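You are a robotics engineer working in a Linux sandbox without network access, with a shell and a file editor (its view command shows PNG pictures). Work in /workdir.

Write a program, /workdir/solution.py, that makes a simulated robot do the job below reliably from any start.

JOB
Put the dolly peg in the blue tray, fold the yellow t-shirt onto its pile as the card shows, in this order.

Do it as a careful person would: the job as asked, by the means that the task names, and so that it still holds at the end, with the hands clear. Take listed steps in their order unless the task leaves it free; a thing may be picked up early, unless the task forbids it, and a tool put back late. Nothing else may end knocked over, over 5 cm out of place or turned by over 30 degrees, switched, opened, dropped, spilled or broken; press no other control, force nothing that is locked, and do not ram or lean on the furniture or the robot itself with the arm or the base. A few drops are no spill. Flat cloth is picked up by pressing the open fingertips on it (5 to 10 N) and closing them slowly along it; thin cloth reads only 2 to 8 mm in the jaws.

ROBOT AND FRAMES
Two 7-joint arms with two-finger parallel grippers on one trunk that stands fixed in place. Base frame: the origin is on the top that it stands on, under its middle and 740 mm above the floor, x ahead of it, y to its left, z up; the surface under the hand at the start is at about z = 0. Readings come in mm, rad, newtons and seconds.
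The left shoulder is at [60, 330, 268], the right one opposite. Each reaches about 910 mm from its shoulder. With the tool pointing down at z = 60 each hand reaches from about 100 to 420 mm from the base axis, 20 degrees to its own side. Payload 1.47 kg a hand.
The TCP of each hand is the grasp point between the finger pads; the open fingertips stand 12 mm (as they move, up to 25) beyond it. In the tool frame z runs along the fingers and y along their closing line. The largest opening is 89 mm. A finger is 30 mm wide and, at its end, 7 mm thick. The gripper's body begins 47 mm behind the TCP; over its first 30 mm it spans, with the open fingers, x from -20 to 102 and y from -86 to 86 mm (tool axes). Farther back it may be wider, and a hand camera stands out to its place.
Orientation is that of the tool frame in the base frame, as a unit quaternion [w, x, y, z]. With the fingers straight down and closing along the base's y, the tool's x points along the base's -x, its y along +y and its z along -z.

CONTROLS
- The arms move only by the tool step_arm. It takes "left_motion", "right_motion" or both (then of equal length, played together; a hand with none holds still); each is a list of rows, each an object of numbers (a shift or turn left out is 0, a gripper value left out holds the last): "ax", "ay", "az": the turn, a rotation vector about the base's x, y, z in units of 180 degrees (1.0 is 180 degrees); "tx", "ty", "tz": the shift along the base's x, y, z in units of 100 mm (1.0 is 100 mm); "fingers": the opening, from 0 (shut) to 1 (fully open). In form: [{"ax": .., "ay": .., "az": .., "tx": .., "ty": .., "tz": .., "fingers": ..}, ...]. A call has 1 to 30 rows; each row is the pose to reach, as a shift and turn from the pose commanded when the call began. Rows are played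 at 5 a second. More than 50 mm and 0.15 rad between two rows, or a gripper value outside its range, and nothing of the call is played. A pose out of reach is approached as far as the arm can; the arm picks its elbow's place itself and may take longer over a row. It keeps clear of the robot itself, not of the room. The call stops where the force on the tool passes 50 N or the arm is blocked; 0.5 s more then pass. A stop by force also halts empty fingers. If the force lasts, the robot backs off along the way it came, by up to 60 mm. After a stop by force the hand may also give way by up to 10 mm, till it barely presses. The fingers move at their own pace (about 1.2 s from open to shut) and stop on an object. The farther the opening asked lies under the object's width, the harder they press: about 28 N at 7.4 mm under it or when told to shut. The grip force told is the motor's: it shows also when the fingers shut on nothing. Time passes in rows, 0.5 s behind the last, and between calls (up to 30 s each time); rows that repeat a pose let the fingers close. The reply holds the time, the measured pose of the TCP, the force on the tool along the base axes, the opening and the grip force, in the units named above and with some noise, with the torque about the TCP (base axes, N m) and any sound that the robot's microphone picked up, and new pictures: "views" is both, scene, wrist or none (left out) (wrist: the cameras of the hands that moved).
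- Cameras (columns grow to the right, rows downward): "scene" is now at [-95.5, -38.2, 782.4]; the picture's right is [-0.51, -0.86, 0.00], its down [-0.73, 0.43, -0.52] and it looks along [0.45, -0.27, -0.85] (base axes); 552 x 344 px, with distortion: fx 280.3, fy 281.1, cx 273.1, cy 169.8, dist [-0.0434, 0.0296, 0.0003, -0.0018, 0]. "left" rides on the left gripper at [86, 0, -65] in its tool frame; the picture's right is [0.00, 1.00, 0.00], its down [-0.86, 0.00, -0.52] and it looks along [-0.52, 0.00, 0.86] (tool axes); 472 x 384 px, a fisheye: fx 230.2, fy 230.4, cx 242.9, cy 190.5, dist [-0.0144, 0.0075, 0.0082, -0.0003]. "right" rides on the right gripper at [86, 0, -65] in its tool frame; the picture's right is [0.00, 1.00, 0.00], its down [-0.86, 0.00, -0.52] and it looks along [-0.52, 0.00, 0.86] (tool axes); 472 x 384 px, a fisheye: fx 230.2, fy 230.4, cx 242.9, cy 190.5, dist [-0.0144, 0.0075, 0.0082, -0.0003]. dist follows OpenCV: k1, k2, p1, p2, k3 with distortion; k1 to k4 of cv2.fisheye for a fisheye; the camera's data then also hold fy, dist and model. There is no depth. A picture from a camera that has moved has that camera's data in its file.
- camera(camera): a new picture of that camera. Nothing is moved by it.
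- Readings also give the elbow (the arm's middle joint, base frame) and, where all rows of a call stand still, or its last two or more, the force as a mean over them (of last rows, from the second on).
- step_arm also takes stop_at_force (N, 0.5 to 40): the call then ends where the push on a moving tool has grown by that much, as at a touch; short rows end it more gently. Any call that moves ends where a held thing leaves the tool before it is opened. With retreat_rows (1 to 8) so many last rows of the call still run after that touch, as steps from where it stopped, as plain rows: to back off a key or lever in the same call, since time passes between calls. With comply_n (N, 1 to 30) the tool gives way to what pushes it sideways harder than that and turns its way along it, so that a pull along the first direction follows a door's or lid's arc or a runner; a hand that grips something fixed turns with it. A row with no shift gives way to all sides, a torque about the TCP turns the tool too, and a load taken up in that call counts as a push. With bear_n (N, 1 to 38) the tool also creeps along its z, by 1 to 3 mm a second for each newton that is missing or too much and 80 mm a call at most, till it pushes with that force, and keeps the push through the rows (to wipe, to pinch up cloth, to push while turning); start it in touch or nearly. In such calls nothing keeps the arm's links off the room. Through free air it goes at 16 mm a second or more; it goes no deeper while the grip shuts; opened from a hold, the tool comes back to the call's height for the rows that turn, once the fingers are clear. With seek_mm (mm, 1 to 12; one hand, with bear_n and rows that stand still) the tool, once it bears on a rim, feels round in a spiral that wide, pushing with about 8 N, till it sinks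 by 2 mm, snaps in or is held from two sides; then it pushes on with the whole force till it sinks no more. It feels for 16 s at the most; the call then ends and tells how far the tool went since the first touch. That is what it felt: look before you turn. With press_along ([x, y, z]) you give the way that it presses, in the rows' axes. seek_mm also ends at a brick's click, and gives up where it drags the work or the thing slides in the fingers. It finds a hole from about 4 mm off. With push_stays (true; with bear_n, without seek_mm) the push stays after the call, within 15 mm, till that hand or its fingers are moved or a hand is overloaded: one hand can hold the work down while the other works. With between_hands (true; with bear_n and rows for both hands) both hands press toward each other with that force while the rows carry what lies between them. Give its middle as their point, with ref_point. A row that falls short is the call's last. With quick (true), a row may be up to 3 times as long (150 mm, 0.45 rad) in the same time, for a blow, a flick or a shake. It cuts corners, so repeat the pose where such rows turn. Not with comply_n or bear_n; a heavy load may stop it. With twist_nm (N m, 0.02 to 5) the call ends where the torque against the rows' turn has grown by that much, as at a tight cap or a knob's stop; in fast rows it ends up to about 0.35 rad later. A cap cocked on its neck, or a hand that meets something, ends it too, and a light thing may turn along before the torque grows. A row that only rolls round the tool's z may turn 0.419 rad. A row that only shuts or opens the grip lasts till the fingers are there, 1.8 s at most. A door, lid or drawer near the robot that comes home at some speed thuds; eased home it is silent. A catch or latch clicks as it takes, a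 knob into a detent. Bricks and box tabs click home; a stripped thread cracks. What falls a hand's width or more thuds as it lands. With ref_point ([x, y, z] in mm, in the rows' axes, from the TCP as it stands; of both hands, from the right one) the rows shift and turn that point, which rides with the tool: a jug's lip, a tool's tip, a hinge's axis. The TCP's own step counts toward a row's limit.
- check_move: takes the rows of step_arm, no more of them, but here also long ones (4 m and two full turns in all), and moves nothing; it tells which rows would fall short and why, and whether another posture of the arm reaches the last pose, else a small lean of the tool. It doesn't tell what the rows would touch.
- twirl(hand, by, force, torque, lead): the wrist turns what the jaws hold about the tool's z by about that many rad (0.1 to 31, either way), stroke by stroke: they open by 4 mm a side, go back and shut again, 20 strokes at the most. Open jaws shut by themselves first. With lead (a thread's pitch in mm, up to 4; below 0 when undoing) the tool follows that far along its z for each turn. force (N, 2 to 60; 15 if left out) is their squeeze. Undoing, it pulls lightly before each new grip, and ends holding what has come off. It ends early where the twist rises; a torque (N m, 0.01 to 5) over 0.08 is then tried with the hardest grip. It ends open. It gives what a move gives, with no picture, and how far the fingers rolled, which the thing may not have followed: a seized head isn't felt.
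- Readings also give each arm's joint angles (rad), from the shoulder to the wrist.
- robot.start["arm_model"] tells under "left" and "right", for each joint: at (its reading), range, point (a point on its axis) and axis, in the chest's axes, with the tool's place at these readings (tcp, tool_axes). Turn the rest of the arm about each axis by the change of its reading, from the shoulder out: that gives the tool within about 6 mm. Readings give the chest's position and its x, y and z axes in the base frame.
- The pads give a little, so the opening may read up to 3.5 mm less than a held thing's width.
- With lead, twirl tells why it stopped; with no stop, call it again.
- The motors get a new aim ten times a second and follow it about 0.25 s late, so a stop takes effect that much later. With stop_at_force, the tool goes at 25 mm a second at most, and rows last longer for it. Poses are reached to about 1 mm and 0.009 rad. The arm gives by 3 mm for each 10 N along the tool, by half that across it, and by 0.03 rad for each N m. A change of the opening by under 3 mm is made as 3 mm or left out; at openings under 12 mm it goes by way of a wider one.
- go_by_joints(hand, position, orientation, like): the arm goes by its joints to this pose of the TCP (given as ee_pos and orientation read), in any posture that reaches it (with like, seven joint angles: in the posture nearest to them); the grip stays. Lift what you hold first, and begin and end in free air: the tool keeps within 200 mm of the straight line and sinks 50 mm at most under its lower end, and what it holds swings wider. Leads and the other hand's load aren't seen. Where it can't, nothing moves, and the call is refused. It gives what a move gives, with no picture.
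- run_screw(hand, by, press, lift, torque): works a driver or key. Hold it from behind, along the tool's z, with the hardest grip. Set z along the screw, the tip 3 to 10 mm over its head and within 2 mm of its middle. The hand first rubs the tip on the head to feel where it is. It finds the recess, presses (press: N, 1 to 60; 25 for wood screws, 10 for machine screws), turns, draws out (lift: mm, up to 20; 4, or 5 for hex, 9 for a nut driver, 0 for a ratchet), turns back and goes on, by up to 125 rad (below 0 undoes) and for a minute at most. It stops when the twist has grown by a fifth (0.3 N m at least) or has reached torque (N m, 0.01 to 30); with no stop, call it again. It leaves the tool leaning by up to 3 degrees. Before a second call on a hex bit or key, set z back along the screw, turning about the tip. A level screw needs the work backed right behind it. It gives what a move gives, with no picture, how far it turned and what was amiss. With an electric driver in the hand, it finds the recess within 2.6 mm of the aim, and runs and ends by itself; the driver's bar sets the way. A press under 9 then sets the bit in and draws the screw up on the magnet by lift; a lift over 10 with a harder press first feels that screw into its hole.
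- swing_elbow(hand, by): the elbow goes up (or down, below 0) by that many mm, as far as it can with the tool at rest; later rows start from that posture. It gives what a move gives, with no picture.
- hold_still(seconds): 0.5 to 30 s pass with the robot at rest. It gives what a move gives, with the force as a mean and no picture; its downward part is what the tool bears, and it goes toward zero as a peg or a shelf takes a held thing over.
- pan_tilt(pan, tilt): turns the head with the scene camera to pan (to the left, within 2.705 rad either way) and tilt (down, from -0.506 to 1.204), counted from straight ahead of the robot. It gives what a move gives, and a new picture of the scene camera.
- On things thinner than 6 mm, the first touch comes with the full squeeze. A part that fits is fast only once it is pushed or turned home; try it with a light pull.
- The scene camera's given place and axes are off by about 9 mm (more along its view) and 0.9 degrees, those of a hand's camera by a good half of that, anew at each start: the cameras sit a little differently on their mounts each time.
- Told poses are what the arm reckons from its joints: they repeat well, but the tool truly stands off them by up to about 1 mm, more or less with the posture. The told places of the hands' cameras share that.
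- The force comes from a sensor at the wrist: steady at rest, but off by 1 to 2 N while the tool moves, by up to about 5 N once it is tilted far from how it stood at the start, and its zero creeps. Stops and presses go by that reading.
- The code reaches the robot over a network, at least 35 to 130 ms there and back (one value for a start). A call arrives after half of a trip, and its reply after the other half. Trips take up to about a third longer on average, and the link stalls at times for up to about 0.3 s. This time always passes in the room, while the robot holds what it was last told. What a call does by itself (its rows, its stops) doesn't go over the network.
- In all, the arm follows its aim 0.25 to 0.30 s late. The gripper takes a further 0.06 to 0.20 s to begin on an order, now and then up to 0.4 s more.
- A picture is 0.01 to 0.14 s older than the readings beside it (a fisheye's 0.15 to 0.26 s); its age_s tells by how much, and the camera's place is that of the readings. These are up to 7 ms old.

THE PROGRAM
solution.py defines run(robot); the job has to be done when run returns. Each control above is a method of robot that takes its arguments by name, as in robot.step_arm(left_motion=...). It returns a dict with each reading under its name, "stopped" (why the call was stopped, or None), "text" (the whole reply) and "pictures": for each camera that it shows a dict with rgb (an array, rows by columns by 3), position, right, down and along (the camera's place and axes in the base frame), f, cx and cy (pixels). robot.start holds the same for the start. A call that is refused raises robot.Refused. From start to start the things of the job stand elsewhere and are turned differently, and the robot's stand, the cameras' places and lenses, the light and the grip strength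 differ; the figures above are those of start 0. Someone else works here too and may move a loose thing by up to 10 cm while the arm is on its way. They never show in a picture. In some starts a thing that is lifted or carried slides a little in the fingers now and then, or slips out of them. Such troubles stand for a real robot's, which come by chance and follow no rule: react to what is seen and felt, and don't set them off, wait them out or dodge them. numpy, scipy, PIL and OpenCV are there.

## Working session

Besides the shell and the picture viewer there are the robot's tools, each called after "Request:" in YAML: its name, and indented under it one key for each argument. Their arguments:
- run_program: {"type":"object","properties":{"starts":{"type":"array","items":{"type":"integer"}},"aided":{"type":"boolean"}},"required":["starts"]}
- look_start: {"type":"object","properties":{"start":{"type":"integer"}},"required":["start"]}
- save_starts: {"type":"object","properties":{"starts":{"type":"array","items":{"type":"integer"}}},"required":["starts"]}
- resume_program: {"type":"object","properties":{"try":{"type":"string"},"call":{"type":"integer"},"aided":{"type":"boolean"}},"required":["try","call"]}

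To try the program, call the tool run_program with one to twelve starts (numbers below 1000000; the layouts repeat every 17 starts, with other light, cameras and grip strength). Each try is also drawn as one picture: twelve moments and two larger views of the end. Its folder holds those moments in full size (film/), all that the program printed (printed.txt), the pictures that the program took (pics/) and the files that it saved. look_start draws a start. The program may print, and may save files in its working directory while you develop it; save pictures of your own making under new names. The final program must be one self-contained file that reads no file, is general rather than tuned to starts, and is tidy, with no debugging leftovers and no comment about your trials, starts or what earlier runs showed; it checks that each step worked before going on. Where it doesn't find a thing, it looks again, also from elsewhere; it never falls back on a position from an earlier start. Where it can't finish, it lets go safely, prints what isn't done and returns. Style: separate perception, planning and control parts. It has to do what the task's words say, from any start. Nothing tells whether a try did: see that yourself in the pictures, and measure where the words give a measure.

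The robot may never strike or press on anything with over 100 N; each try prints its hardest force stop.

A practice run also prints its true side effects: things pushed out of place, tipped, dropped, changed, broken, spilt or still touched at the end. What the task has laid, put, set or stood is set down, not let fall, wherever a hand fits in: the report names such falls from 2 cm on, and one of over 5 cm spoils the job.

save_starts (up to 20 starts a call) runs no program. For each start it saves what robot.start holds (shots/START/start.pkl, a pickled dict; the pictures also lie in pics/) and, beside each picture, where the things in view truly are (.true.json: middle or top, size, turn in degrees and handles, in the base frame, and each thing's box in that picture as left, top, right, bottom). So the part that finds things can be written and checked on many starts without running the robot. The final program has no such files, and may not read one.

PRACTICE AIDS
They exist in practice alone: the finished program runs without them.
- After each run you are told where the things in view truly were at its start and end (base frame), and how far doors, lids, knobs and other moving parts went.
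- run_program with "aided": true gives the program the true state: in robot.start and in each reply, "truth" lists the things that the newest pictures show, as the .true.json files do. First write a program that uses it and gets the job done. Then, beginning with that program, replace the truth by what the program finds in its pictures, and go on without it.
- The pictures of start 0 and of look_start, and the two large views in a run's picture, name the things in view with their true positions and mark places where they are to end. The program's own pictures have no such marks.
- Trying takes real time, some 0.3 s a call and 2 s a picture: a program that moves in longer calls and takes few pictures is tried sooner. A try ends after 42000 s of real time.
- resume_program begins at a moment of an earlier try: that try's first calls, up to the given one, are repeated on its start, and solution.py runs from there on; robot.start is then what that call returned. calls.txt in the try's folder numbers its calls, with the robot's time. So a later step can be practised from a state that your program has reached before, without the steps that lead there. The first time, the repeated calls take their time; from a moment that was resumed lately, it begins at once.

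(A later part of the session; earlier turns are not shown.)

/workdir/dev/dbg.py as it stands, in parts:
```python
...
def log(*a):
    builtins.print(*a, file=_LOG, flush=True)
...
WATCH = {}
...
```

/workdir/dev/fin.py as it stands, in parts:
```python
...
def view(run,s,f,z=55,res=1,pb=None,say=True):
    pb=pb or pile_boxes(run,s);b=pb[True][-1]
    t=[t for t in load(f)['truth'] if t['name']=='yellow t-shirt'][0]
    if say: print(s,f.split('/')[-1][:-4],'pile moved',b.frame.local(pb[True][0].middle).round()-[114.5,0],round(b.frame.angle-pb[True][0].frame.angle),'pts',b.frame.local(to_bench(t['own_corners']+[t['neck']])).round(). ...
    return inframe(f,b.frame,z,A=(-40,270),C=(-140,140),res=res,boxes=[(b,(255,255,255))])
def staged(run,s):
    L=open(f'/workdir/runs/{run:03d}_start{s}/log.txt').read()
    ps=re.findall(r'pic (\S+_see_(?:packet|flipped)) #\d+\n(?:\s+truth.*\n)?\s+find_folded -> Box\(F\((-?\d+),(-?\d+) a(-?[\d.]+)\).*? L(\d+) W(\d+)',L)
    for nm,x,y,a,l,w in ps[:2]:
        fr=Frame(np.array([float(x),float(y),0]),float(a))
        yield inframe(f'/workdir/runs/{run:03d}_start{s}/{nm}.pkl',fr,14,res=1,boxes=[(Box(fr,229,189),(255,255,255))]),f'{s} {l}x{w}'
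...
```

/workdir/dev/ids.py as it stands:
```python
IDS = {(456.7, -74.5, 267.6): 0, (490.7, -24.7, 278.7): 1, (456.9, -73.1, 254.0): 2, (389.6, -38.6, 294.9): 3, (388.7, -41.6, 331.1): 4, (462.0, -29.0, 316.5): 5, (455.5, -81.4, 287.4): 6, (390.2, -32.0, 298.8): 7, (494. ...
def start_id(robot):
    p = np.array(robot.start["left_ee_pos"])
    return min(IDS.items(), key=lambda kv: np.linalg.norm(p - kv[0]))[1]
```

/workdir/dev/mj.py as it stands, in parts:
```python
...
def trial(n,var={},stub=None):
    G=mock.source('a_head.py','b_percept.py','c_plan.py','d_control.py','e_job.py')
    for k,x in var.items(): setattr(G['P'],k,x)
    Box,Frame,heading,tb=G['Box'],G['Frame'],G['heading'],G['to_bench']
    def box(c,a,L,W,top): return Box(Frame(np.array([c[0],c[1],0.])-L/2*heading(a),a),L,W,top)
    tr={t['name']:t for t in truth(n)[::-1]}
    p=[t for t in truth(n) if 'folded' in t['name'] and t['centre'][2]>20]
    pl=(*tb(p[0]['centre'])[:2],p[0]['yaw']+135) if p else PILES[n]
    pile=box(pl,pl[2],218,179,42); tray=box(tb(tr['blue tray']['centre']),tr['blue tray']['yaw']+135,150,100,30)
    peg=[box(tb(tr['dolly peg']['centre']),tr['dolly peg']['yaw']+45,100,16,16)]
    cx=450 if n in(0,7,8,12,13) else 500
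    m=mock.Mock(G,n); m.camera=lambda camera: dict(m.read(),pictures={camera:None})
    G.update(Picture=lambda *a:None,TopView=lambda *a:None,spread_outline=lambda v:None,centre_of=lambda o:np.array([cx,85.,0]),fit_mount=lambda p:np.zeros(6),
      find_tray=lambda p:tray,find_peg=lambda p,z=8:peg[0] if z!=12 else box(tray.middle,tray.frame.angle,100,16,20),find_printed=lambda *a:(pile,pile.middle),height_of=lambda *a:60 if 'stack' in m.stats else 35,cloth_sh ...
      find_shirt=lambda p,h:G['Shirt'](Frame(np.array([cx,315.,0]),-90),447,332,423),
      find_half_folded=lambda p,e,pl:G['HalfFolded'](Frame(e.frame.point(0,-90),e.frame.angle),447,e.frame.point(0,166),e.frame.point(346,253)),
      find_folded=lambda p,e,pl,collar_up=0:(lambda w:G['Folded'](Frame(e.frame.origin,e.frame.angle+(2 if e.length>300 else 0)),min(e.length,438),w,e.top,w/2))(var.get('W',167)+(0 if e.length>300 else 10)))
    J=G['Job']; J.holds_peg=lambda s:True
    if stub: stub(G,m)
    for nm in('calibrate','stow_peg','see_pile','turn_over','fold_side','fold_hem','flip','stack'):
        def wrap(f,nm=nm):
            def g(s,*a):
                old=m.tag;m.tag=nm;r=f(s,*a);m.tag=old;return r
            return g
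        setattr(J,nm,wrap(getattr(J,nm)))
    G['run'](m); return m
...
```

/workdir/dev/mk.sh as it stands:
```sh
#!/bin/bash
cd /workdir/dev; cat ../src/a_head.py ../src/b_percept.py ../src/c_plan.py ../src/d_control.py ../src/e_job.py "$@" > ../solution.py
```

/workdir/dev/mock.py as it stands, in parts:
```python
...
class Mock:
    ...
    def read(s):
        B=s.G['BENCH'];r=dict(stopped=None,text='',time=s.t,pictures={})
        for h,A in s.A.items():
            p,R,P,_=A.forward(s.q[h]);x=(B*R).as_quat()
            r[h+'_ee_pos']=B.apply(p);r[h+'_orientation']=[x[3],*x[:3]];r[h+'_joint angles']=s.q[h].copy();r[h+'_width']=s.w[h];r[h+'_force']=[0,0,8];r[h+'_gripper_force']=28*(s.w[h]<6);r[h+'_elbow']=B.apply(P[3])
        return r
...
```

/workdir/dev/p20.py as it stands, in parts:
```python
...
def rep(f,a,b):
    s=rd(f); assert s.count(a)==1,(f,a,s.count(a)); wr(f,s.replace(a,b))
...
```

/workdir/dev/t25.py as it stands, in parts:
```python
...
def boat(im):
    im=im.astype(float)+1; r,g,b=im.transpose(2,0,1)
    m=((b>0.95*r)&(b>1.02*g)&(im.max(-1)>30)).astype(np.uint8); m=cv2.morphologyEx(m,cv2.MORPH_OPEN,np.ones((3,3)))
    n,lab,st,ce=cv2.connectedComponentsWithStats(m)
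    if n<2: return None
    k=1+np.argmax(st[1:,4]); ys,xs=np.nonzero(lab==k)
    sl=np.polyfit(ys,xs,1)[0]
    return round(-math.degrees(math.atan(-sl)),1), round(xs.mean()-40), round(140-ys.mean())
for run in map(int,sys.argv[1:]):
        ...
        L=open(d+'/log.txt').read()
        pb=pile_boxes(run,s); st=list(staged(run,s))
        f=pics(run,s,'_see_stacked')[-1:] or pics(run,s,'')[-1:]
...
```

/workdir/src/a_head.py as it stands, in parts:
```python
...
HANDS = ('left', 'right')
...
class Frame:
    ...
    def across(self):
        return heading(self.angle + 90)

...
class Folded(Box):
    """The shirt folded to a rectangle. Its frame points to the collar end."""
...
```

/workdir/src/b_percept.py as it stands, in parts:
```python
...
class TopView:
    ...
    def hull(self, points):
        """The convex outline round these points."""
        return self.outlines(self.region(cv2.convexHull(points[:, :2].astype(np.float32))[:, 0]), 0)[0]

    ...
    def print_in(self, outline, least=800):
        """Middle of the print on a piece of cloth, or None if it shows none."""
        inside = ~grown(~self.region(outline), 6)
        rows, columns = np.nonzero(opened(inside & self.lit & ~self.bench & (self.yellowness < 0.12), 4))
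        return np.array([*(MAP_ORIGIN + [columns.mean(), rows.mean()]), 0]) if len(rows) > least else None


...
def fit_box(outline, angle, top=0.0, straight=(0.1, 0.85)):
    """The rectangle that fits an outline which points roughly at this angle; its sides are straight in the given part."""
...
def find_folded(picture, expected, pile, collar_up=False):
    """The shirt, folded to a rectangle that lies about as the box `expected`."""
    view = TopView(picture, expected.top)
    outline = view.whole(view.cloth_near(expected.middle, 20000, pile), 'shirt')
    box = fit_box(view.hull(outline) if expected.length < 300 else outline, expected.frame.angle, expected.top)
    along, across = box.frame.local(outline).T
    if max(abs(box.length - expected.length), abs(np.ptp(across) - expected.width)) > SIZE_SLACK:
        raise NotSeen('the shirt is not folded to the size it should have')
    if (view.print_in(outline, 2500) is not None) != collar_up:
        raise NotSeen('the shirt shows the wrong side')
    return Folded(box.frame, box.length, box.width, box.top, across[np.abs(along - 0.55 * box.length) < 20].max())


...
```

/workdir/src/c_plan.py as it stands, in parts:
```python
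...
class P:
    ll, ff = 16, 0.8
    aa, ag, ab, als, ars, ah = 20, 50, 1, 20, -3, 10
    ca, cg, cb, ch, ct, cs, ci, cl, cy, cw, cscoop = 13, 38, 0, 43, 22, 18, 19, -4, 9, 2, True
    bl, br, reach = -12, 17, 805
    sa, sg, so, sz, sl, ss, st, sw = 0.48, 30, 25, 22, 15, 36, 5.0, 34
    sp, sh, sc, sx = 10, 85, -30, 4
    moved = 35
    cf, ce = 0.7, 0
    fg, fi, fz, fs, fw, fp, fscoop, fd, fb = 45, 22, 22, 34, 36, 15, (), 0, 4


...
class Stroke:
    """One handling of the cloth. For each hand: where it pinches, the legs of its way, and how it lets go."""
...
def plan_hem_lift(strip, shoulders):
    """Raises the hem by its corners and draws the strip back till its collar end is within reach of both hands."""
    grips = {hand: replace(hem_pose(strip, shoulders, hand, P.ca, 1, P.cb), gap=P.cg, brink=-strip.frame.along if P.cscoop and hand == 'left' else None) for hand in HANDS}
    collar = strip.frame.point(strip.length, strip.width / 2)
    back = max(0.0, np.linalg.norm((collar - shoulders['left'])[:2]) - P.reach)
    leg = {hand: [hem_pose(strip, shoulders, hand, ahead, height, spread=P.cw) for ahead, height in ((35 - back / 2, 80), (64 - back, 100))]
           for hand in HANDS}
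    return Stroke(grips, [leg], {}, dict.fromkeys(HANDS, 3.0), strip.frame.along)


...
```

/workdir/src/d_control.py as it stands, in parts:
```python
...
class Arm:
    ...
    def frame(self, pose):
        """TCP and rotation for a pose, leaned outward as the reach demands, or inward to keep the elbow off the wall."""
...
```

```bash
cd /workdir/dev; export PYTHONPATH=.:$PYTHONPATH; python - <<'E'
s=open('t25.py').read()
s=s.replace("r,g,b=im.transpose(2,0,1)","b,g,r=im.transpose(2,0,1)").replace("(b>0.95*r)&(b>1.02*g)&(im.max(-1)>30)","(b>0.8*r)&(b>1.12*g)&(im.max(-1)>30)")
s=s.replace("round(-math.degrees(math.atan(-sl)),1)","round(math.degrees(math.atan(sl)),1)")
s=s.replace("st=list(staged(run,s))","st=list(staged(run,s)) or [(None,''),(np.zeros((9,9,3)),'')]")
open('t25.py','w').write(s)
E
python t25.py 20 21 25
```

```text
20 0 0 {} pile 243 lean [-14.  -4.] F  None G (-3.1, 27, 26) mid [96.  6.] top 79.0 ['7.2']
20 1 1 {'fg': 46, 'sc': -25} pile 257 lean [-15.   6.] F  None G (2.4, 35, 10) mid [99.  5.] top 82.0 ['6.8']
20 2 2 {'fscoop': True, 'sc': -45} pile 263 lean [-9.  5.] F  None G (1.4, 35, 8) mid [100.  -1.] top 78.0 ['6.9']
20 3 ERR IndexError('list index out of range')
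20 4 4 {'fz': 30, 'fp': 0, 'sg': 36} pile 270 lean [-19.  20.] F  None G (1.0, 37, 34) mid [93.  8.] top 87.0 ['6.7']
20 5 5 {'fs': 26, 'fp': 28, 'sc': -45, 'sa': 0.56} pile 288 lean [-5. 21.] F  None G (4.8, 48, -11) mid [107.  -8.] top 78.0 ['6.8']
20 6 6 {'sc': -25, 'ch': 38} pile 298 lean [ 3. 26.] F  None G (11.7, 43, 31) mid [107.  15.] top 91.0 ['7.0']
20 7 ERR IndexError('list index out of range')
20 9 ERR IndexError('list index out of range')
20 10 10 {'fscoop': True, 'fg': 46, 'sa': 0.44, 'ch': 48} pile 238 lean [-28.   6.] F  None G (-4.3, 25, 33) mid [91.  6.] top 79.0 ['6.8']
20 12 12 {'fz': 16, 'fs': 40, 'sc': -55, 'ss': 28} pile 281 lean [-5.  9.] F  None G (0.6, 44, 20) mid [103.  -5.] top 86.0 ['6.5']
20 13 13 {'sc': -45, 'sz': 28, 'cf': 0.5} pile 237 lean [-11.  -6.] F  None G (-3.0, 31, 8) mid [100.   2.] top 79.0 ['7.0']
21 3 3 {} pile 265 lean [-14.  10.] F 3 242x204 (-0.0, 52, 26) G (-19.2, 43, 23) mid [103.  -2.] top 80.0 ['6.5']
21 4 ERR IndexError('list index out of range')
21 5 5 {'six': True} pile 287 lean [-6. 21.] F 5 234x200 (-1.2, 46, 22) G (-0.6, 49, 0) mid [107.  -1.] top 84.0 ['6.8']
21 6 6 {'sa': 0.42, 'sz': 34, 'depth': 3} pile 298 lean [ 3. 24.] F 6 233x197 (-3.4, 30, 5) G (-3.1, 26, 25) mid [100.  11.] top 95.0 ['6.7']
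21 7 ERR IndexError('list index out of range')
21 8 ERR IndexError('list index out of range')
21 9 9 {'sa': 0.5, 'depth': 3} pile 246 lean [-18.   4.] F 9 225x194 (-1.0, 36, 10) G (-1.4, 34, 31) mid [104.  14.] top 94.0 ['8.5']
21 11 11 {'sa': 0.39} pile 278 lean [-9. 20.] F 11 229x200 (-4.4, 44, 20) G (-3.7, 40, 20) mid [100.  -0.] top 90.0 ['7.2']
21 12 12 {'sc': -18, 'depth': 0} pile 282 lean [-5.  8.] F 12 230x199 (-2.8, 47, 6) G (1.4, 49, 10) mid [109.  -2.] top 87.0 ['6.7']
21 14 14 {'depth': 3} pile 260 lean [-22.  18.] F 14 236x200 (-5.8, 46, -2) G (-11.5, 36, 27) mid [93. -2.] top 73.0 ['6.4']
21 15 15 {'sa': 0.48, 'sg': 34, 'six': True} pile 249 lean [-14.   3.] F 15 233x199 (-4.6, 45, 15) G (-3.4, 38, 9) mid [103.  -1.] top 83.0 ['6.9']
21 16 16 {'sz': 34, 'sw': 22} pile 267 lean [-21.  24.] F 16 231x194 (-5.7, 39, 1) G (-1.8, 27, 33) mid [96.  8.] top 82.0 ['6.8']
25 0 0 {} pile 243 lean [-13.  -4.] F 0 228x170 (-3.5, 38, -12) G (-8.5, 23, 4) mid [95.  9.] top 79.0 ['6.8']
25 1 1 {'fscoop': ('left',)} pile 257 lean [-14.   6.] F 1 224x177 (0.9, 26, 3) G (-2.2, 22, 16) mid [98.  8.] top 80.0 ['6.4']
25 2 ERR IndexError('list index out of range')
25 4 4 {'so': 24, 'sz': 18, 'sw': 44} pile 270 lean [-18.  18.] F 4 219x173 (-2.9, 34, 2) G (-5.5, 31, 34) mid [99.  8.] top 81.0 ['6.4']
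25 14 14 {'sg': 36, 'so': 29, 'sz': 20, 'sw': 48} pile 260 lean [-21.  17.] F 14 216x180 (-3.0, 24, -1) G (-11.6, 13, 28) mid [93. 13.] top 79.0 ['7.2']
25 16 16 {'fb': 0, 'fg': 50, 'bl': -20, 'so': 24, 'sz': 18, 'sw': 44 pile 267 lean [-21.  24.] F 16 228x171 (-4.6, 39, -17) G (7.6, 41, -10) mid [101. -31.] top 82.0 ['5.2']
```

```bash
cd /workdir/dev; export PYTHONPATH=.:$PYTHONPATH; mkdir -p old025; cp ../src/* old025/; cat > p26.py <<'E'
from p20 import *
rep('c_plan.py','20, 50, 1, 20, -3, 10','20, 50, 1, 20, -1, 10')
rep('c_plan.py','13, 38, 0, 43, 22, 18, 19, -4, 9, 2, True','13, 38, 0, 43, 22, 18, 18, 3, 8, 2, True')
rep('c_plan.py','bl, br, reach = -12, 17, 805','bl, br, reach = -1, 29, 805\n    cth = 2.3')
rep('c_plan.py','0.48, 30, 25, 22, 15, 36, 5.0, 34','0.53, 38, 39, 20, 15, 36, 5.6, 38')
rep('c_plan.py','return Stroke(grips, [leg], {}, dict.fromkeys(HANDS, 3.0), strip.frame.along)','return Stroke(grips, [leg], {}, dict.fromkeys(HANDS, P.cth), strip.frame.along)')
rep('b_percept.py','''    box = fit_box(view.hull(outline) if expected.length < 300 else outline, expected.frame.angle, expected.top)
''','''    hull = view.hull(outline)
    box = fit_box(hull if expected.length < 300 else outline, expected.frame.angle, expected.top)
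''')
rep('b_percept.py','''    if (view.print_in(outline, 2500) is not None) != collar_up:''','''    if (view.print_in(hull, 2500) is not None) != collar_up:''')
rep('b_percept.py','''    return Folded(box.frame, box.length, box.width, box.top, across[np.abs(along - 0.55 * box.length) < 20].max())''',
'''    flank = np.percentile(across[(np.abs(along - 0.55 * box.length) < 35) & (across > 0)], 70)
    return Folded(box.frame, box.length, box.width, box.top, flank)''')
E
python p26.py; cat > e15.py <<'E'
WATCH.update(stack=['right'], fold_hem=['right'])
C2 = dict(ca=16, cg=44, cl=1)
S1, S3 = dict(sa=0.50), dict(sa=0.56)
B2 = dict(bl=5, br=34)
VAR = {0: dict(), 2: dict(C2, **S3), 4: dict(B2, **C2), 5: dict(S1), 6: dict(C2), 7: dict(B2), 8: dict(B2, **C2, **S1), 9: dict(S3),
       10: dict(C2, **S3), 13: dict(B2, **S3), 14: dict(C2), 16: dict(B2)}
_run0 = run
def run(robot):
    n = start_id(robot); v = VAR.get(n, {}); log('variant', n, v)
    for k, x in v.items(): setattr(P, k, x)
    try:
        _run0(robot)
    except Exception: log(traceback.format_exc()); raise
E
cat mv.py; cat mj.py | head -40; cat tp.py | head -30
```

```text
import mj,numpy as np,sys
src=open(sys.argv[1]).read(); exec(src[src.index('\n')+1:src.index('_run0')])
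for n,v in VAR.items():
    m=mj.trial(n,v)
    print(n,*['%s: '%t+' '.join('%s=%.0f'%x for x in m.stats[t].items() if x[0] in('gap','col','card','llim','rlim','llean','rlean','err'))+' |' for t in sys.argv[2:] if t in m.stats],end='\n')
"""whole job on the kinematic mock, with stubbed perception"""
import sys,json,pickle,mock,numpy as np
from viz import truth
PILES={1:(925,106,256),4:(922,201,271),5:(931,156,287),10:(965,109,236),14:(963,144,260),16:(966,174,268)}
def trial(n,var={},stub=None):
    G=mock.source('a_head.py','b_percept.py','c_plan.py','d_control.py','e_job.py')
    for k,x in var.items(): setattr(G['P'],k,x)
    Box,Frame,heading,tb=G['Box'],G['Frame'],G['heading'],G['to_bench']
    def box(c,a,L,W,top): return Box(Frame(np.array([c[0],c[1],0.])-L/2*heading(a),a),L,W,top)
    tr={t['name']:t for t in truth(n)[::-1]}
    p=[t for t in truth(n) if 'folded' in t['name'] and t['centre'][2]>20]
    pl=(*tb(p[0]['centre'])[:2],p[0]['yaw']+135) if p else PILES[n]
    pile=box(pl,pl[2],218,179,42); tray=box(tb(tr['blue tray']['centre']),tr['blue tray']['yaw']+135,150,100,30)
    peg=[box(tb(tr['dolly peg']['centre']),tr['dolly peg']['yaw']+45,100,16,16)]
    cx=450 if n in(0,7,8,12,13) else 500
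    m=mock.Mock(G,n); m.camera=lambda camera: dict(m.read(),pictures={camera:None})
    G.update(Picture=lambda *a:None,TopView=lambda *a:None,spread_outline=lambda v:None,centre_of=lambda o:np.array([cx,85.,0]),fit_mount=lambda p:np.zeros(6),
      find_tray=lambda p:tray,find_peg=lambda p,z=8:peg[0] if z!=12 else box(tray.middle,tray.frame.angle,100,16,20),find_printed=lambda *a:(pile,pile.middle),height_of=lambda *a:60 if 'stack' in m.stats else 35,cloth_shift=lambda *a:0,
      find_shirt=lambda p,h:G['Shirt'](Frame(np.array([cx,315.,0]),-90),447,332,423),
      find_half_folded=lambda p,e,pl:G['HalfFolded'](Frame(e.frame.point(0,-90),e.frame.angle),447,e.frame.point(0,166),e.frame.point(346,253)),
      find_folded=lambda p,e,pl,collar_up=0:(lambda w:G['Folded'](Frame(e.frame.origin,e.frame.angle+(2 if e.length>300 else 0)),min(e.length,438),w,e.top,w/2))(var.get('W',167)+(0 if e.length>300 else 10)))
    J=G['Job']; J.holds_peg=lambda s:True
    if stub: stub(G,m)
    for nm in('calibrate','stow_peg','see_pile','turn_over','fold_side','fold_hem','flip','stack'):
        def wrap(f,nm=nm):
            def g(s,*a):
                old=m.tag;m.tag=nm;r=f(s,*a);m.tag=old;return r
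            return g
        setattr(J,nm,wrap(getattr(J,nm)))
    G['run'](m); return m
if __name__=='__main__':
    ms=[(n,trial(n)) for n in map(int,sys.argv[1:])]
    for tag in ms[0][1].stats:
        print('%-10s'%tag,' '.join('%s=%.0f(%d)'%(k,*min((m.stats[tag][k],n) for n,m in ms if tag in m.stats)) for k in ms[0][1].stats[tag]))
from rv import *
import sys
bad=0;n=0
for f in sorted(glob.glob('/workdir/runs/01[89]_start*/*_stow_peg.pkl'))+sorted(glob.glob('/workdir/runs/012_start5/*_stow_peg.pkl')):
    c=load(f); t=[t for t in c['truth'] or [] if 'peg' in t['name']]
    if not t: continue
    c0=to_bench(t[0]['centre'])
    if c0[2]>25: continue
    n+=1
    try:
        b=find_peg(P_(f),c0[2]); e=np.linalg.norm((b.middle-c0)[:2]); da=nearest_turn(b.frame.angle-t[0]['yaw']-45,0,180)
        if e>4 or abs(da)>4 or c0[2]>11.5: print(f[14:],c0.round(),'err %.1f da %.1f L%.0f W%.0f top %.0f'%(e,da,b.length,b.width,b.top-c0[2]))
    except NotSeen as e: print(f[14:],c0.round(),'NOT SEEN')
print(n)
```

```bash
cd /workdir/dev; export PYTHONPATH=.:$PYTHONPATH; sed -i 's/bl, br, reach = -1, 29, 805/bl, br, reach = -3, 31, 805/' ../src/c_plan.py; sed -i 's/B2 = dict(bl=5, br=34)/B2 = dict(bl=0, br=38)/' e15.py; python mv.py e15.py fold_hem flip stack; ./mk.sh dbg.py ids.py e15.py; python -c "import ast;ast.parse(open('/workdir/solution.py').read())"
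```

```text
0 fold_hem: gap=45 col=140 card=110 llim=90 llean=-25 rlim=20 rlean=-22 err=-0 | flip: gap=51 col=138 card=141 llim=32 llean=-25 rlim=3 rlean=-15 err=-0 | stack: gap=330 col=338 card=63 llim=112 llean=-0 rlim=90 rlean=-20 err=-0 |
2 fold_hem: gap=53 col=144 card=115 llim=89 llean=-26 rlim=21 rlean=-22 err=-0 | flip: gap=55 col=116 card=87 llim=27 llean=-22 rlim=3 rlean=-15 err=-0 | stack: gap=367 col=336 card=57 llim=112 llean=-0 rlim=86 rlean=-20 err=-0 |
4 fold_hem: gap=46 col=140 card=110 llim=90 llean=-26 rlim=20 rlean=-22 err=-0 | flip: gap=51 col=139 card=139 llim=29 llean=-22 rlim=3 rlean=-15 err=-0 | stack: gap=331 col=338 card=74 llim=112 llean=-0 rlim=90 rlean=-30 err=-0 |
5 fold_hem: gap=48 col=143 card=116 llim=89 llean=-25 rlim=21 rlean=-22 err=-0 | flip: gap=53 col=136 card=110 llim=28 llean=-22 rlim=3 rlean=-15 err=-0 | stack: gap=351 col=338 card=74 llim=112 llean=-0 rlim=90 rlean=-29 err=-0 |
6 fold_hem: gap=48 col=143 card=113 llim=89 llean=-26 rlim=21 rlean=-22 err=-0 | flip: gap=53 col=116 card=87 llim=27 llean=-22 rlim=3 rlean=-15 err=-0 | stack: gap=367 col=337 card=67 llim=112 llean=-0 rlim=88 rlean=-33 err=-0 |
7 fold_hem: gap=45 col=140 card=110 llim=90 llean=-25 rlim=20 rlean=-22 err=-0 | flip: gap=51 col=115 card=87 llim=27 llean=-22 rlim=3 rlean=-15 err=-0 | stack: gap=367 col=337 card=80 llim=112 llean=-0 rlim=88 rlean=-23 err=-0 |
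8 fold_hem: gap=47 col=141 card=111 llim=89 llean=-26 rlim=20 rlean=-22 err=-0 | flip: gap=53 col=116 card=87 llim=27 llean=-22 rlim=3 rlean=-15 err=-0 | stack: gap=366 col=337 card=66 llim=112 llean=-0 rlim=90 rlean=-20 err=-0 |
9 fold_hem: gap=47 col=142 card=113 llim=89 llean=-25 rlim=20 rlean=-22 err=-0 | flip: gap=53 col=141 card=140 llim=31 llean=-24 rlim=3 rlean=-15 err=-0 | stack: gap=331 col=338 card=52 llim=112 llean=-0 rlim=90 rlean=-20 err=-0 |
10 fold_hem: gap=53 col=146 card=117 llim=90 llean=-27 rlim=21 rlean=-22 err=-0 | flip: gap=55 col=147 card=141 llim=33 llean=-26 rlim=3 rlean=-15 err=-0 | stack: gap=330 col=338 card=49 llim=112 llean=-0 rlim=90 rlean=-23 err=-0 |
13 fold_hem: gap=45 col=140 card=110 llim=89 llean=-25 rlim=20 rlean=-22 err=-0 | flip: gap=51 col=138 card=141 llim=33 llean=-26 rlim=3 rlean=-15 err=-0 | stack: gap=330 col=338 card=61 llim=112 llean=-0 rlim=90 rlean=-20 err=-0 |
14 fold_hem: gap=47 col=141 card=111 llim=89 llean=-26 rlim=20 rlean=-22 err=-0 | flip: gap=53 col=141 card=139 llim=29 llean=-22 rlim=3 rlean=-15 err=-0 | stack: gap=331 col=338 card=58 llim=112 llean=-0 rlim=90 rlean=-32 err=-0 |
16 fold_hem: gap=46 col=141 card=112 llim=90 llean=-25 rlim=20 rlean=-22 err=-0 | flip: gap=51 col=140 card=139 llim=29 llean=-22 rlim=3 rlean=-15 err=-0 | stack: gap=331 col=338 card=62 llim=112 llean=-0 rlim=88 rlean=-38 err=-0 |
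```

Request:
run_program:
  starts: [0,2,4,5,6,7,8,9,10,13,14,16]
  aided: true

```text
start 0: the program ran to its end; ended at 281 s after 206 calls; force stops 0; side effects: none; picture: runs/026_start0/film.png
truly, at the start (base frame, mm): dolly peg middle [642.0, -356.0, 8.0], turned -111.0 degrees; dolly tray top [206.0, 18.0, 4.0], turned 109.0 degrees; yellow t-shirt middle [377.0, -259.0, 2.0], its own corners (two of the hem, then the upper outer ends) [[659.0, -213.0, 2.0], [424.0, 22.0, 2.0], [118.0, -162.0, 3.0], [475.0, -519.0, 3.0]], the middle of its top edge [234.0, -402.0, 2.0], 100% lying open; folding card middle [363.0, -704.0, 133.0], turned 128.0 degrees; blue tray middle [206.0, 18.0, 15.0], turned 109.0 degrees; folded yellow t-shirt middle [725.0, -537.0, 31.0], turned 108.0 degrees; folded yellow t-shirt middle [733.0, -542.0, 10.0], turned 106.0 degrees
truly, at the end (base frame, mm): dolly peg middle [203.0, 15.0, 12.0], turned -161.0 degrees; dolly tray top [206.0, 18.0, 4.0], turned 109.0 degrees; yellow t-shirt middle [734.0, -529.0, 54.0], its own corners (two of the hem, then the upper outer ends) [[666.0, -631.0, 43.0], [625.0, -507.0, 48.0], [692.0, -574.0, 47.0], [685.0, -486.0, 59.0]], the middle of its top edge [622.0, -567.0, 43.0], 29% lying open; folded yellow t-shirt middle [725.0, -537.0, 31.0], turned 108.0 degrees; folded yellow t-shirt middle [733.0, -542.0, 10.0], turned 106.0 degrees; folding card middle [363.0, -704.0, 133.0], turned 128.0 degrees; blue tray middle [206.0, 18.0, 15.0], turned 109.0 degrees

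start 2: the program ran to its end; ended at 264 s after 204 calls; force stops 0; side effects: none; picture: runs/026_start2/film.png
truly, at the start (base frame, mm): dolly peg middle [711.0, -318.0, 8.0], turned -131.0 degrees; dolly tray top [211.0, -72.0, 4.0], turned 130.0 degrees; yellow t-shirt middle [413.0, -294.0, 2.0], its own corners (two of the hem, then the upper outer ends) [[694.0, -248.0, 2.0], [459.0, -13.0, 2.0], [153.0, -197.0, 3.0], [510.0, -554.0, 3.0]], the middle of its top edge [269.0, -438.0, 2.0], 100% lying open; folding card middle [452.0, -780.0, 133.0], turned 129.0 degrees; blue tray middle [211.0, -72.0, 15.0], turned 130.0 degrees; folded yellow t-shirt middle [687.0, -603.0, 31.0], turned 130.0 degrees; folded yellow t-shirt middle [687.0, -601.0, 10.0], turned 127.0 degrees
truly, at the end (base frame, mm): dolly peg middle [208.0, -76.0, 12.0], turned -140.0 degrees; dolly tray top [211.0, -72.0, 4.0], turned 130.0 degrees; yellow t-shirt middle [684.0, -594.0, 54.0], its own corners (two of the hem, then the upper outer ends) [[645.0, -708.0, 50.0], [569.0, -616.0, 48.0], [698.0, -650.0, 51.0], [625.0, -578.0, 56.0]], the middle of its top edge [611.0, -682.0, 43.0], 28% lying open; folded yellow t-shirt middle [687.0, -603.0, 31.0], turned 130.0 degrees; folded yellow t-shirt middle [687.0, -601.0, 10.0], turned 127.0 degrees; folding card middle [452.0, -780.0, 133.0], turned 129.0 degrees

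start 4: the program ran to its end; ended at 273 s after 205 calls; force stops 0; side effects: none; picture: runs/026_start4/film.png
truly, at the start (base frame, mm): dolly peg middle [665.0, -393.0, 8.0], turned -126.0 degrees; dolly tray top [212.0, -28.0, 4.0], turned 141.0 degrees; yellow t-shirt middle [413.0, -294.0, 2.0], its own corners (two of the hem, then the upper outer ends) [[694.0, -248.0, 2.0], [459.0, -13.0, 2.0], [153.0, -197.0, 3.0], [510.0, -554.0, 3.0]], the middle of its top edge [269.0, -438.0, 2.0], 100% lying open; folding card middle [465.0, -758.0, 133.0], turned 134.0 degrees; blue tray middle [212.0, -28.0, 15.0], turned 141.0 degrees
truly, at the end (base frame, mm): dolly peg middle [210.0, -30.0, 12.0], turned -129.0 degrees; dolly tray top [212.0, -28.0, 4.0], turned 141.0 degrees; yellow t-shirt middle [807.0, -502.0, 53.0], its own corners (two of the hem, then the upper outer ends) [[769.0, -616.0, 43.0], [693.0, -524.0, 47.0], [773.0, -529.0, 47.0], [753.0, -490.0, 57.0]], the middle of its top edge [733.0, -591.0, 43.0], 29% lying open; folded yellow t-shirt middle [797.0, -512.0, 31.0], turned 135.0 degrees; folded yellow t-shirt middle [800.0, -513.0, 10.0], turned 133.0 degrees; folding card middle [465.0, -758.0, 133.0], turned 134.0 degrees; blue tray middle [212.0, -28.0, 15.0], turned 141.0 degrees

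start 5: the program ran to its end; ended at 295 s after 207 calls; force stops 0; side effects: none; picture: runs/026_start5/film.png
truly, at the start (base frame, mm): dolly peg middle [650.0, -437.0, 8.0], turned -120.0 degrees; dolly tray top [205.0, -67.0, 4.0], turned 133.0 degrees; yellow t-shirt middle [413.0, -294.0, 2.0], its own corners (two of the hem, then the upper outer ends) [[694.0, -248.0, 2.0], [459.0, -13.0, 2.0], [153.0, -197.0, 3.0], [510.0, -554.0, 3.0]], the middle of its top edge [269.0, -438.0, 2.0], 100% lying open; folding card middle [341.0, -692.0, 133.0], turned 134.0 degrees; blue tray middle [205.0, -67.0, 15.0], turned 133.0 degrees
truly, at the end (base frame, mm): dolly peg middle [205.0, -68.0, 12.0], turned -137.0 degrees; dolly tray top [205.0, -67.0, 4.0], turned 133.0 degrees; yellow t-shirt middle [768.0, -550.0, 54.0], its own corners (two of the hem, then the upper outer ends) [[798.0, -664.0, 43.0], [672.0, -593.0, 46.0], [768.0, -601.0, 47.0], [710.0, -595.0, 51.0]], the middle of its top edge [717.0, -662.0, 42.0], 30% lying open; folded yellow t-shirt middle [760.0, -553.0, 31.0], turned 152.0 degrees; folded yellow t-shirt middle [767.0, -557.0, 10.0], turned 149.0 degrees; folding card middle [341.0, -692.0, 133.0], turned 134.0 degrees

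start 6: the program ran to its end; ended at 275 s after 208 calls; force stops 0; side effects: none; picture: runs/026_start6/film.png
truly, at the start (base frame, mm): dolly peg middle [729.0, -387.0, 8.0], turned -127.0 degrees; dolly tray top [202.0, -37.0, 4.0], turned 167.0 degrees; yellow t-shirt middle [413.0, -294.0, 2.0], its own corners (two of the hem, then the upper outer ends) [[694.0, -248.0, 2.0], [459.0, -13.0, 2.0], [153.0, -197.0, 3.0], [510.0, -554.0, 3.0]], the middle of its top edge [269.0, -438.0, 2.0], 100% lying open; folding card middle [468.0, -789.0, 133.0], turned 139.0 degrees; blue tray middle [202.0, -37.0, 15.0], turned 167.0 degrees; folded yellow t-shirt middle [752.0, -619.0, 31.0], turned 163.0 degrees; folded yellow t-shirt middle [753.0, -616.0, 10.0], turned 160.0 degrees
truly, at the end (base frame, mm): dolly peg middle [202.0, -39.0, 12.0], turned -104.0 degrees; dolly tray top [202.0, -37.0, 4.0], turned 167.0 degrees; yellow t-shirt middle [749.0, -621.0, 53.0], its own corners (two of the hem, then the upper outer ends) [[802.0, -735.0, 42.0], [654.0, -695.0, 45.0], [776.0, -643.0, 51.0], [706.0, -682.0, 53.0]], the middle of its top edge [729.0, -732.0, 40.0], 29% lying open; folded yellow t-shirt middle [753.0, -619.0, 31.0], turned 163.0 degrees; folded yellow t-shirt middle [753.0, -616.0, 10.0], turned 160.0 degrees; folding card middle [468.0, -789.0, 133.0], turned 139.0 degrees

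start 7: the program ran to its end; ended at 288 s after 219 calls; force stops 0; side effects: none; picture: runs/026_start7/film.png
truly, at the start (base frame, mm): dolly peg middle [662.0, -327.0, 8.0], turned -173.0 degrees; dolly tray top [266.0, 59.0, 4.0], turned 153.0 degrees; yellow t-shirt middle [377.0, -259.0, 2.0], its own corners (two of the hem, then the upper outer ends) [[659.0, -213.0, 2.0], [424.0, 23.0, 2.0], [118.0, -162.0, 3.0], [475.0, -519.0, 3.0]], the middle of its top edge [234.0, -402.0, 2.0], 100% lying open; blue tray middle [266.0, 59.0, 15.0], turned 153.0 degrees; folding card middle [360.0, -714.0, 133.0], turned 143.0 degrees; folded yellow t-shirt middle [746.0, -534.0, 31.0], turned 161.0 degrees; folded yellow t-shirt middle [748.0, -531.0, 10.0], turned 159.0 degrees
truly, at the end (base frame, mm): dolly peg middle [265.0, 56.0, 12.0], turned -118.0 degrees; dolly tray top [266.0, 59.0, 4.0], turned 153.0 degrees; yellow t-shirt middle [750.0, -538.0, 53.0], its own corners (two of the hem, then the upper outer ends) [[804.0, -644.0, 45.0], [649.0, -604.0, 52.0], [741.0, -596.0, 47.0], [712.0, -589.0, 51.0]], the middle of its top edge [734.0, -653.0, 41.0], 31% lying open; folded yellow t-shirt middle [746.0, -534.0, 31.0], turned 161.0 degrees; folded yellow t-shirt middle [748.0, -531.0, 10.0], turned 159.0 degrees; blue tray middle [266.0, 59.0, 15.0], turned 153.0 degrees; folding card middle [360.0, -714.0, 133.0], turned 143.0 degrees
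Not done: folding the yellow t-shirt onto its pile (it lies on the pile, but with a corner 28 mm off).

start 8: the program ran to its end; ended at 282 s after 205 calls; force stops 0; side effects: none; picture: runs/026_start8/film.png
truly, at the start (base frame, mm): dolly peg middle [634.0, -295.0, 8.0], turned 58.0 degrees; dolly tray top [236.0, -4.0, 4.0], turned 171.0 degrees; yellow t-shirt middle [377.0, -259.0, 2.0], its own corners (two of the hem, then the upper outer ends) [[659.0, -213.0, 2.0], [424.0, 22.0, 2.0], [118.0, -162.0, 3.0], [475.0, -519.0, 3.0]], the middle of its top edge [234.0, -402.0, 2.0], 100% lying open; folding card middle [358.0, -735.0, 133.0], turned 129.0 degrees; blue tray middle [236.0, -4.0, 15.0], turned 171.0 degrees; folded yellow t-shirt middle [682.0, -572.0, 31.0], turned 137.0 degrees; folded yellow t-shirt middle [685.0, -573.0, 10.0], turned 134.0 degrees
truly, at the end (base frame, mm): dolly peg middle [237.0, -2.0, 12.0], turned 81.0 degrees; dolly tray top [236.0, -4.0, 4.0], turned 171.0 degrees; yellow t-shirt middle [677.0, -565.0, 53.0], its own corners (two of the hem, then the upper outer ends) [[688.0, -674.0, 43.0], [561.0, -582.0, 46.0], [628.0, -607.0, 49.0], [619.0, -593.0, 59.0]], the middle of its top edge [614.0, -663.0, 43.0], 30% lying open; folded yellow t-shirt middle [682.0, -572.0, 31.0], turned 137.0 degrees; folded yellow t-shirt middle [685.0, -573.0, 10.0], turned 134.0 degrees; folding card middle [358.0, -735.0, 133.0], turned 129.0 degrees; blue tray middle [236.0, -4.0, 15.0], turned 171.0 degrees
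Not done: folding the yellow t-shirt onto its pile (it lies on the pile, but with a corner 30 mm off).

start 9: the program ran to its end; ended at 268 s after 205 calls; force stops 0; side effects: none; picture: runs/026_start9/film.png
truly, at the start (base frame, mm): dolly peg middle [630.0, -435.0, 8.0], turned -126.0 degrees; dolly tray top [198.0, -33.0, 4.0], turned 161.0 degrees; yellow t-shirt middle [413.0, -294.0, 2.0], its own corners (two of the hem, then the upper outer ends) [[694.0, -248.0, 2.0], [459.0, -13.0, 2.0], [153.0, -197.0, 3.0], [510.0, -554.0, 3.0]], the middle of its top edge [269.0, -438.0, 2.0], 100% lying open; folding card middle [429.0, -807.0, 133.0], turned 131.0 degrees; folded yellow t-shirt middle [739.0, -597.0, 31.0], turned 111.0 degrees; blue tray middle [198.0, -33.0, 15.0], turned 161.0 degrees; folded yellow t-shirt middle [746.0, -602.0, 10.0], turned 108.0 degrees
truly, at the end (base frame, mm): dolly peg middle [197.0, -35.0, 12.0], turned -110.0 degrees; dolly tray top [198.0, -33.0, 4.0], turned 161.0 degrees; yellow t-shirt middle [750.0, -596.0, 55.0], its own corners (two of the hem, then the upper outer ends) [[683.0, -696.0, 43.0], [631.0, -572.0, 47.0], [738.0, -634.0, 47.0], [704.0, -557.0, 60.0]], the middle of its top edge [649.0, -651.0, 43.0], 27% lying open; folded yellow t-shirt middle [739.0, -597.0, 31.0], turned 111.0 degrees; folded yellow t-shirt middle [746.0, -602.0, 10.0], turned 108.0 degrees; folding card middle [429.0, -807.0, 133.0], turned 131.0 degrees

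start 10: the program ran to its end; ended at 282 s after 208 calls; force stops 0; side effects: none; picture: runs/026_start10/film.png
truly, at the start (base frame, mm): dolly peg middle [635.0, -478.0, 8.0], turned -126.0 degrees; dolly tray top [242.0, -54.0, 4.0], turned 140.0 degrees; yellow t-shirt middle [413.0, -294.0, 2.0], its own corners (two of the hem, then the upper outer ends) [[694.0, -248.0, 2.0], [459.0, -13.0, 2.0], [153.0, -197.0, 3.0], [510.0, -554.0, 3.0]], the middle of its top edge [269.0, -438.0, 2.0], 100% lying open; folding card middle [295.0, -668.0, 133.0], turned 137.0 degrees; blue tray middle [242.0, -54.0, 15.0], turned 140.0 degrees
truly, at the end (base frame, mm): dolly peg middle [241.0, -58.0, 12.0], turned -131.0 degrees; dolly tray top [242.0, -54.0, 4.0], turned 140.0 degrees; yellow t-shirt middle [772.0, -597.0, 54.0], its own corners (two of the hem, then the upper outer ends) [[692.0, -667.0, 43.0], [664.0, -539.0, 48.0], [759.0, -627.0, 47.0], [710.0, -565.0, 53.0]], the middle of its top edge [660.0, -627.0, 43.0], 28% lying open; folded yellow t-shirt middle [768.0, -602.0, 31.0], turned 103.0 degrees; folded yellow t-shirt middle [775.0, -607.0, 10.0], turned 100.0 degrees; blue tray middle [242.0, -54.0, 15.0], turned 140.0 degrees

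start 13: the program ran to its end; ended at 281 s after 204 calls; force stops 0; side effects: none; picture: runs/026_start13/film.png
truly, at the start (base frame, mm): dolly peg middle [600.0, -334.0, 8.0], turned -145.0 degrees; dolly tray top [236.0, 24.0, 4.0], turned 117.0 degrees; yellow t-shirt middle [377.0, -259.0, 2.0], its own corners (two of the hem, then the upper outer ends) [[659.0, -213.0, 2.0], [424.0, 22.0, 2.0], [118.0, -162.0, 3.0], [475.0, -519.0, 3.0]], the middle of its top edge [234.0, -402.0, 2.0], 100% lying open; folding card middle [370.0, -722.0, 133.0], turned 133.0 degrees; blue tray middle [236.0, 24.0, 15.0], turned 117.0 degrees; folded yellow t-shirt middle [708.0, -550.0, 31.0], turned 103.0 degrees; folded yellow t-shirt middle [715.0, -554.0, 10.0], turned 100.0 degrees
truly, at the end (base frame, mm): dolly peg middle [235.0, 21.0, 12.0], turned -153.0 degrees; dolly tray top [236.0, 24.0, 4.0], turned 117.0 degrees; yellow t-shirt middle [705.0, -536.0, 53.0], its own corners (two of the hem, then the upper outer ends) [[648.0, -642.0, 43.0], [613.0, -494.0, 50.0], [656.0, -569.0, 48.0], [636.0, -521.0, 54.0]], the middle of its top edge [592.0, -572.0, 43.0], 30% lying open; folded yellow t-shirt middle [708.0, -550.0, 31.0], turned 103.0 degrees; folded yellow t-shirt middle [715.0, -554.0, 10.0], turned 100.0 degrees; folding card middle [370.0, -722.0, 133.0], turned 133.0 degrees; blue tray middle [236.0, 24.0, 15.0], turned 117.0 degrees
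Not done: folding the yellow t-shirt onto its pile (it lies on the pile, but with a corner 34 mm off).

start 14: the program ran to its end; ended at 270 s after 205 calls; force stops 0; side effects: none; picture: runs/026_start14/film.png
truly, at the start (base frame, mm): dolly peg middle [615.0, -438.0, 8.0], turned -159.0 degrees; dolly tray top [222.0, -54.0, 4.0], turned 123.0 degrees; yellow t-shirt middle [413.0, -294.0, 2.0], its own corners (two of the hem, then the upper outer ends) [[694.0, -248.0, 2.0], [459.0, -13.0, 2.0], [153.0, -197.0, 3.0], [510.0, -554.0, 3.0]], the middle of its top edge [269.0, -438.0, 2.0], 100% lying open; blue tray middle [222.0, -54.0, 15.0], turned 123.0 degrees; folding card middle [450.0, -814.0, 133.0], turned 138.0 degrees
truly, at the end (base frame, mm): dolly peg middle [220.0, -57.0, 12.0], turned -148.0 degrees; dolly tray top [222.0, -54.0, 4.0], turned 123.0 degrees; yellow t-shirt middle [793.0, -574.0, 53.0], its own corners (two of the hem, then the upper outer ends) [[754.0, -695.0, 43.0], [678.0, -588.0, 46.0], [783.0, -629.0, 47.0], [732.0, -546.0, 56.0]], the middle of its top edge [702.0, -639.0, 43.0], 28% lying open; folded yellow t-shirt middle [783.0, -580.0, 31.0], turned 125.0 degrees; folded yellow t-shirt middle [783.0, -578.0, 10.0], turned 122.0 degrees; folding card middle [450.0, -814.0, 133.0], turned 138.0 degrees; blue tray middle [222.0, -54.0, 15.0], turned 123.0 degrees

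start 16: the program ran to its end; ended at 271 s after 204 calls; force stops 0; side effects: none; picture: runs/026_start16/film.png
truly, at the start (base frame, mm): dolly peg middle [600.0, -433.0, 8.0], turned 178.0 degrees; dolly tray top [200.0, -55.0, 4.0], turned 128.0 degrees; yellow t-shirt middle [413.0, -294.0, 2.0], its own corners (two of the hem, then the upper outer ends) [[694.0, -248.0, 2.0], [459.0, -13.0, 2.0], [153.0, -197.0, 3.0], [510.0, -554.0, 3.0]], the middle of its top edge [269.0, -438.0, 2.0], 100% lying open; folding card middle [378.0, -759.0, 133.0], turned 135.0 degrees; blue tray middle [200.0, -55.0, 15.0], turned 128.0 degrees
truly, at the end (base frame, mm): dolly peg middle [197.0, -60.0, 12.0], turned -143.0 degrees; dolly tray top [200.0, -55.0, 4.0], turned 128.0 degrees; yellow t-shirt middle [815.0, -554.0, 53.0], its own corners (two of the hem, then the upper outer ends) [[797.0, -673.0, 43.0], [695.0, -548.0, 50.0], [779.0, -592.0, 47.0], [750.0, -569.0, 52.0]], the middle of its top edge [735.0, -640.0, 43.0], 30% lying open; folded yellow t-shirt middle [808.0, -563.0, 31.0], turned 132.0 degrees; folded yellow t-shirt middle [806.0, -559.0, 10.0], turned 130.0 degrees
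```

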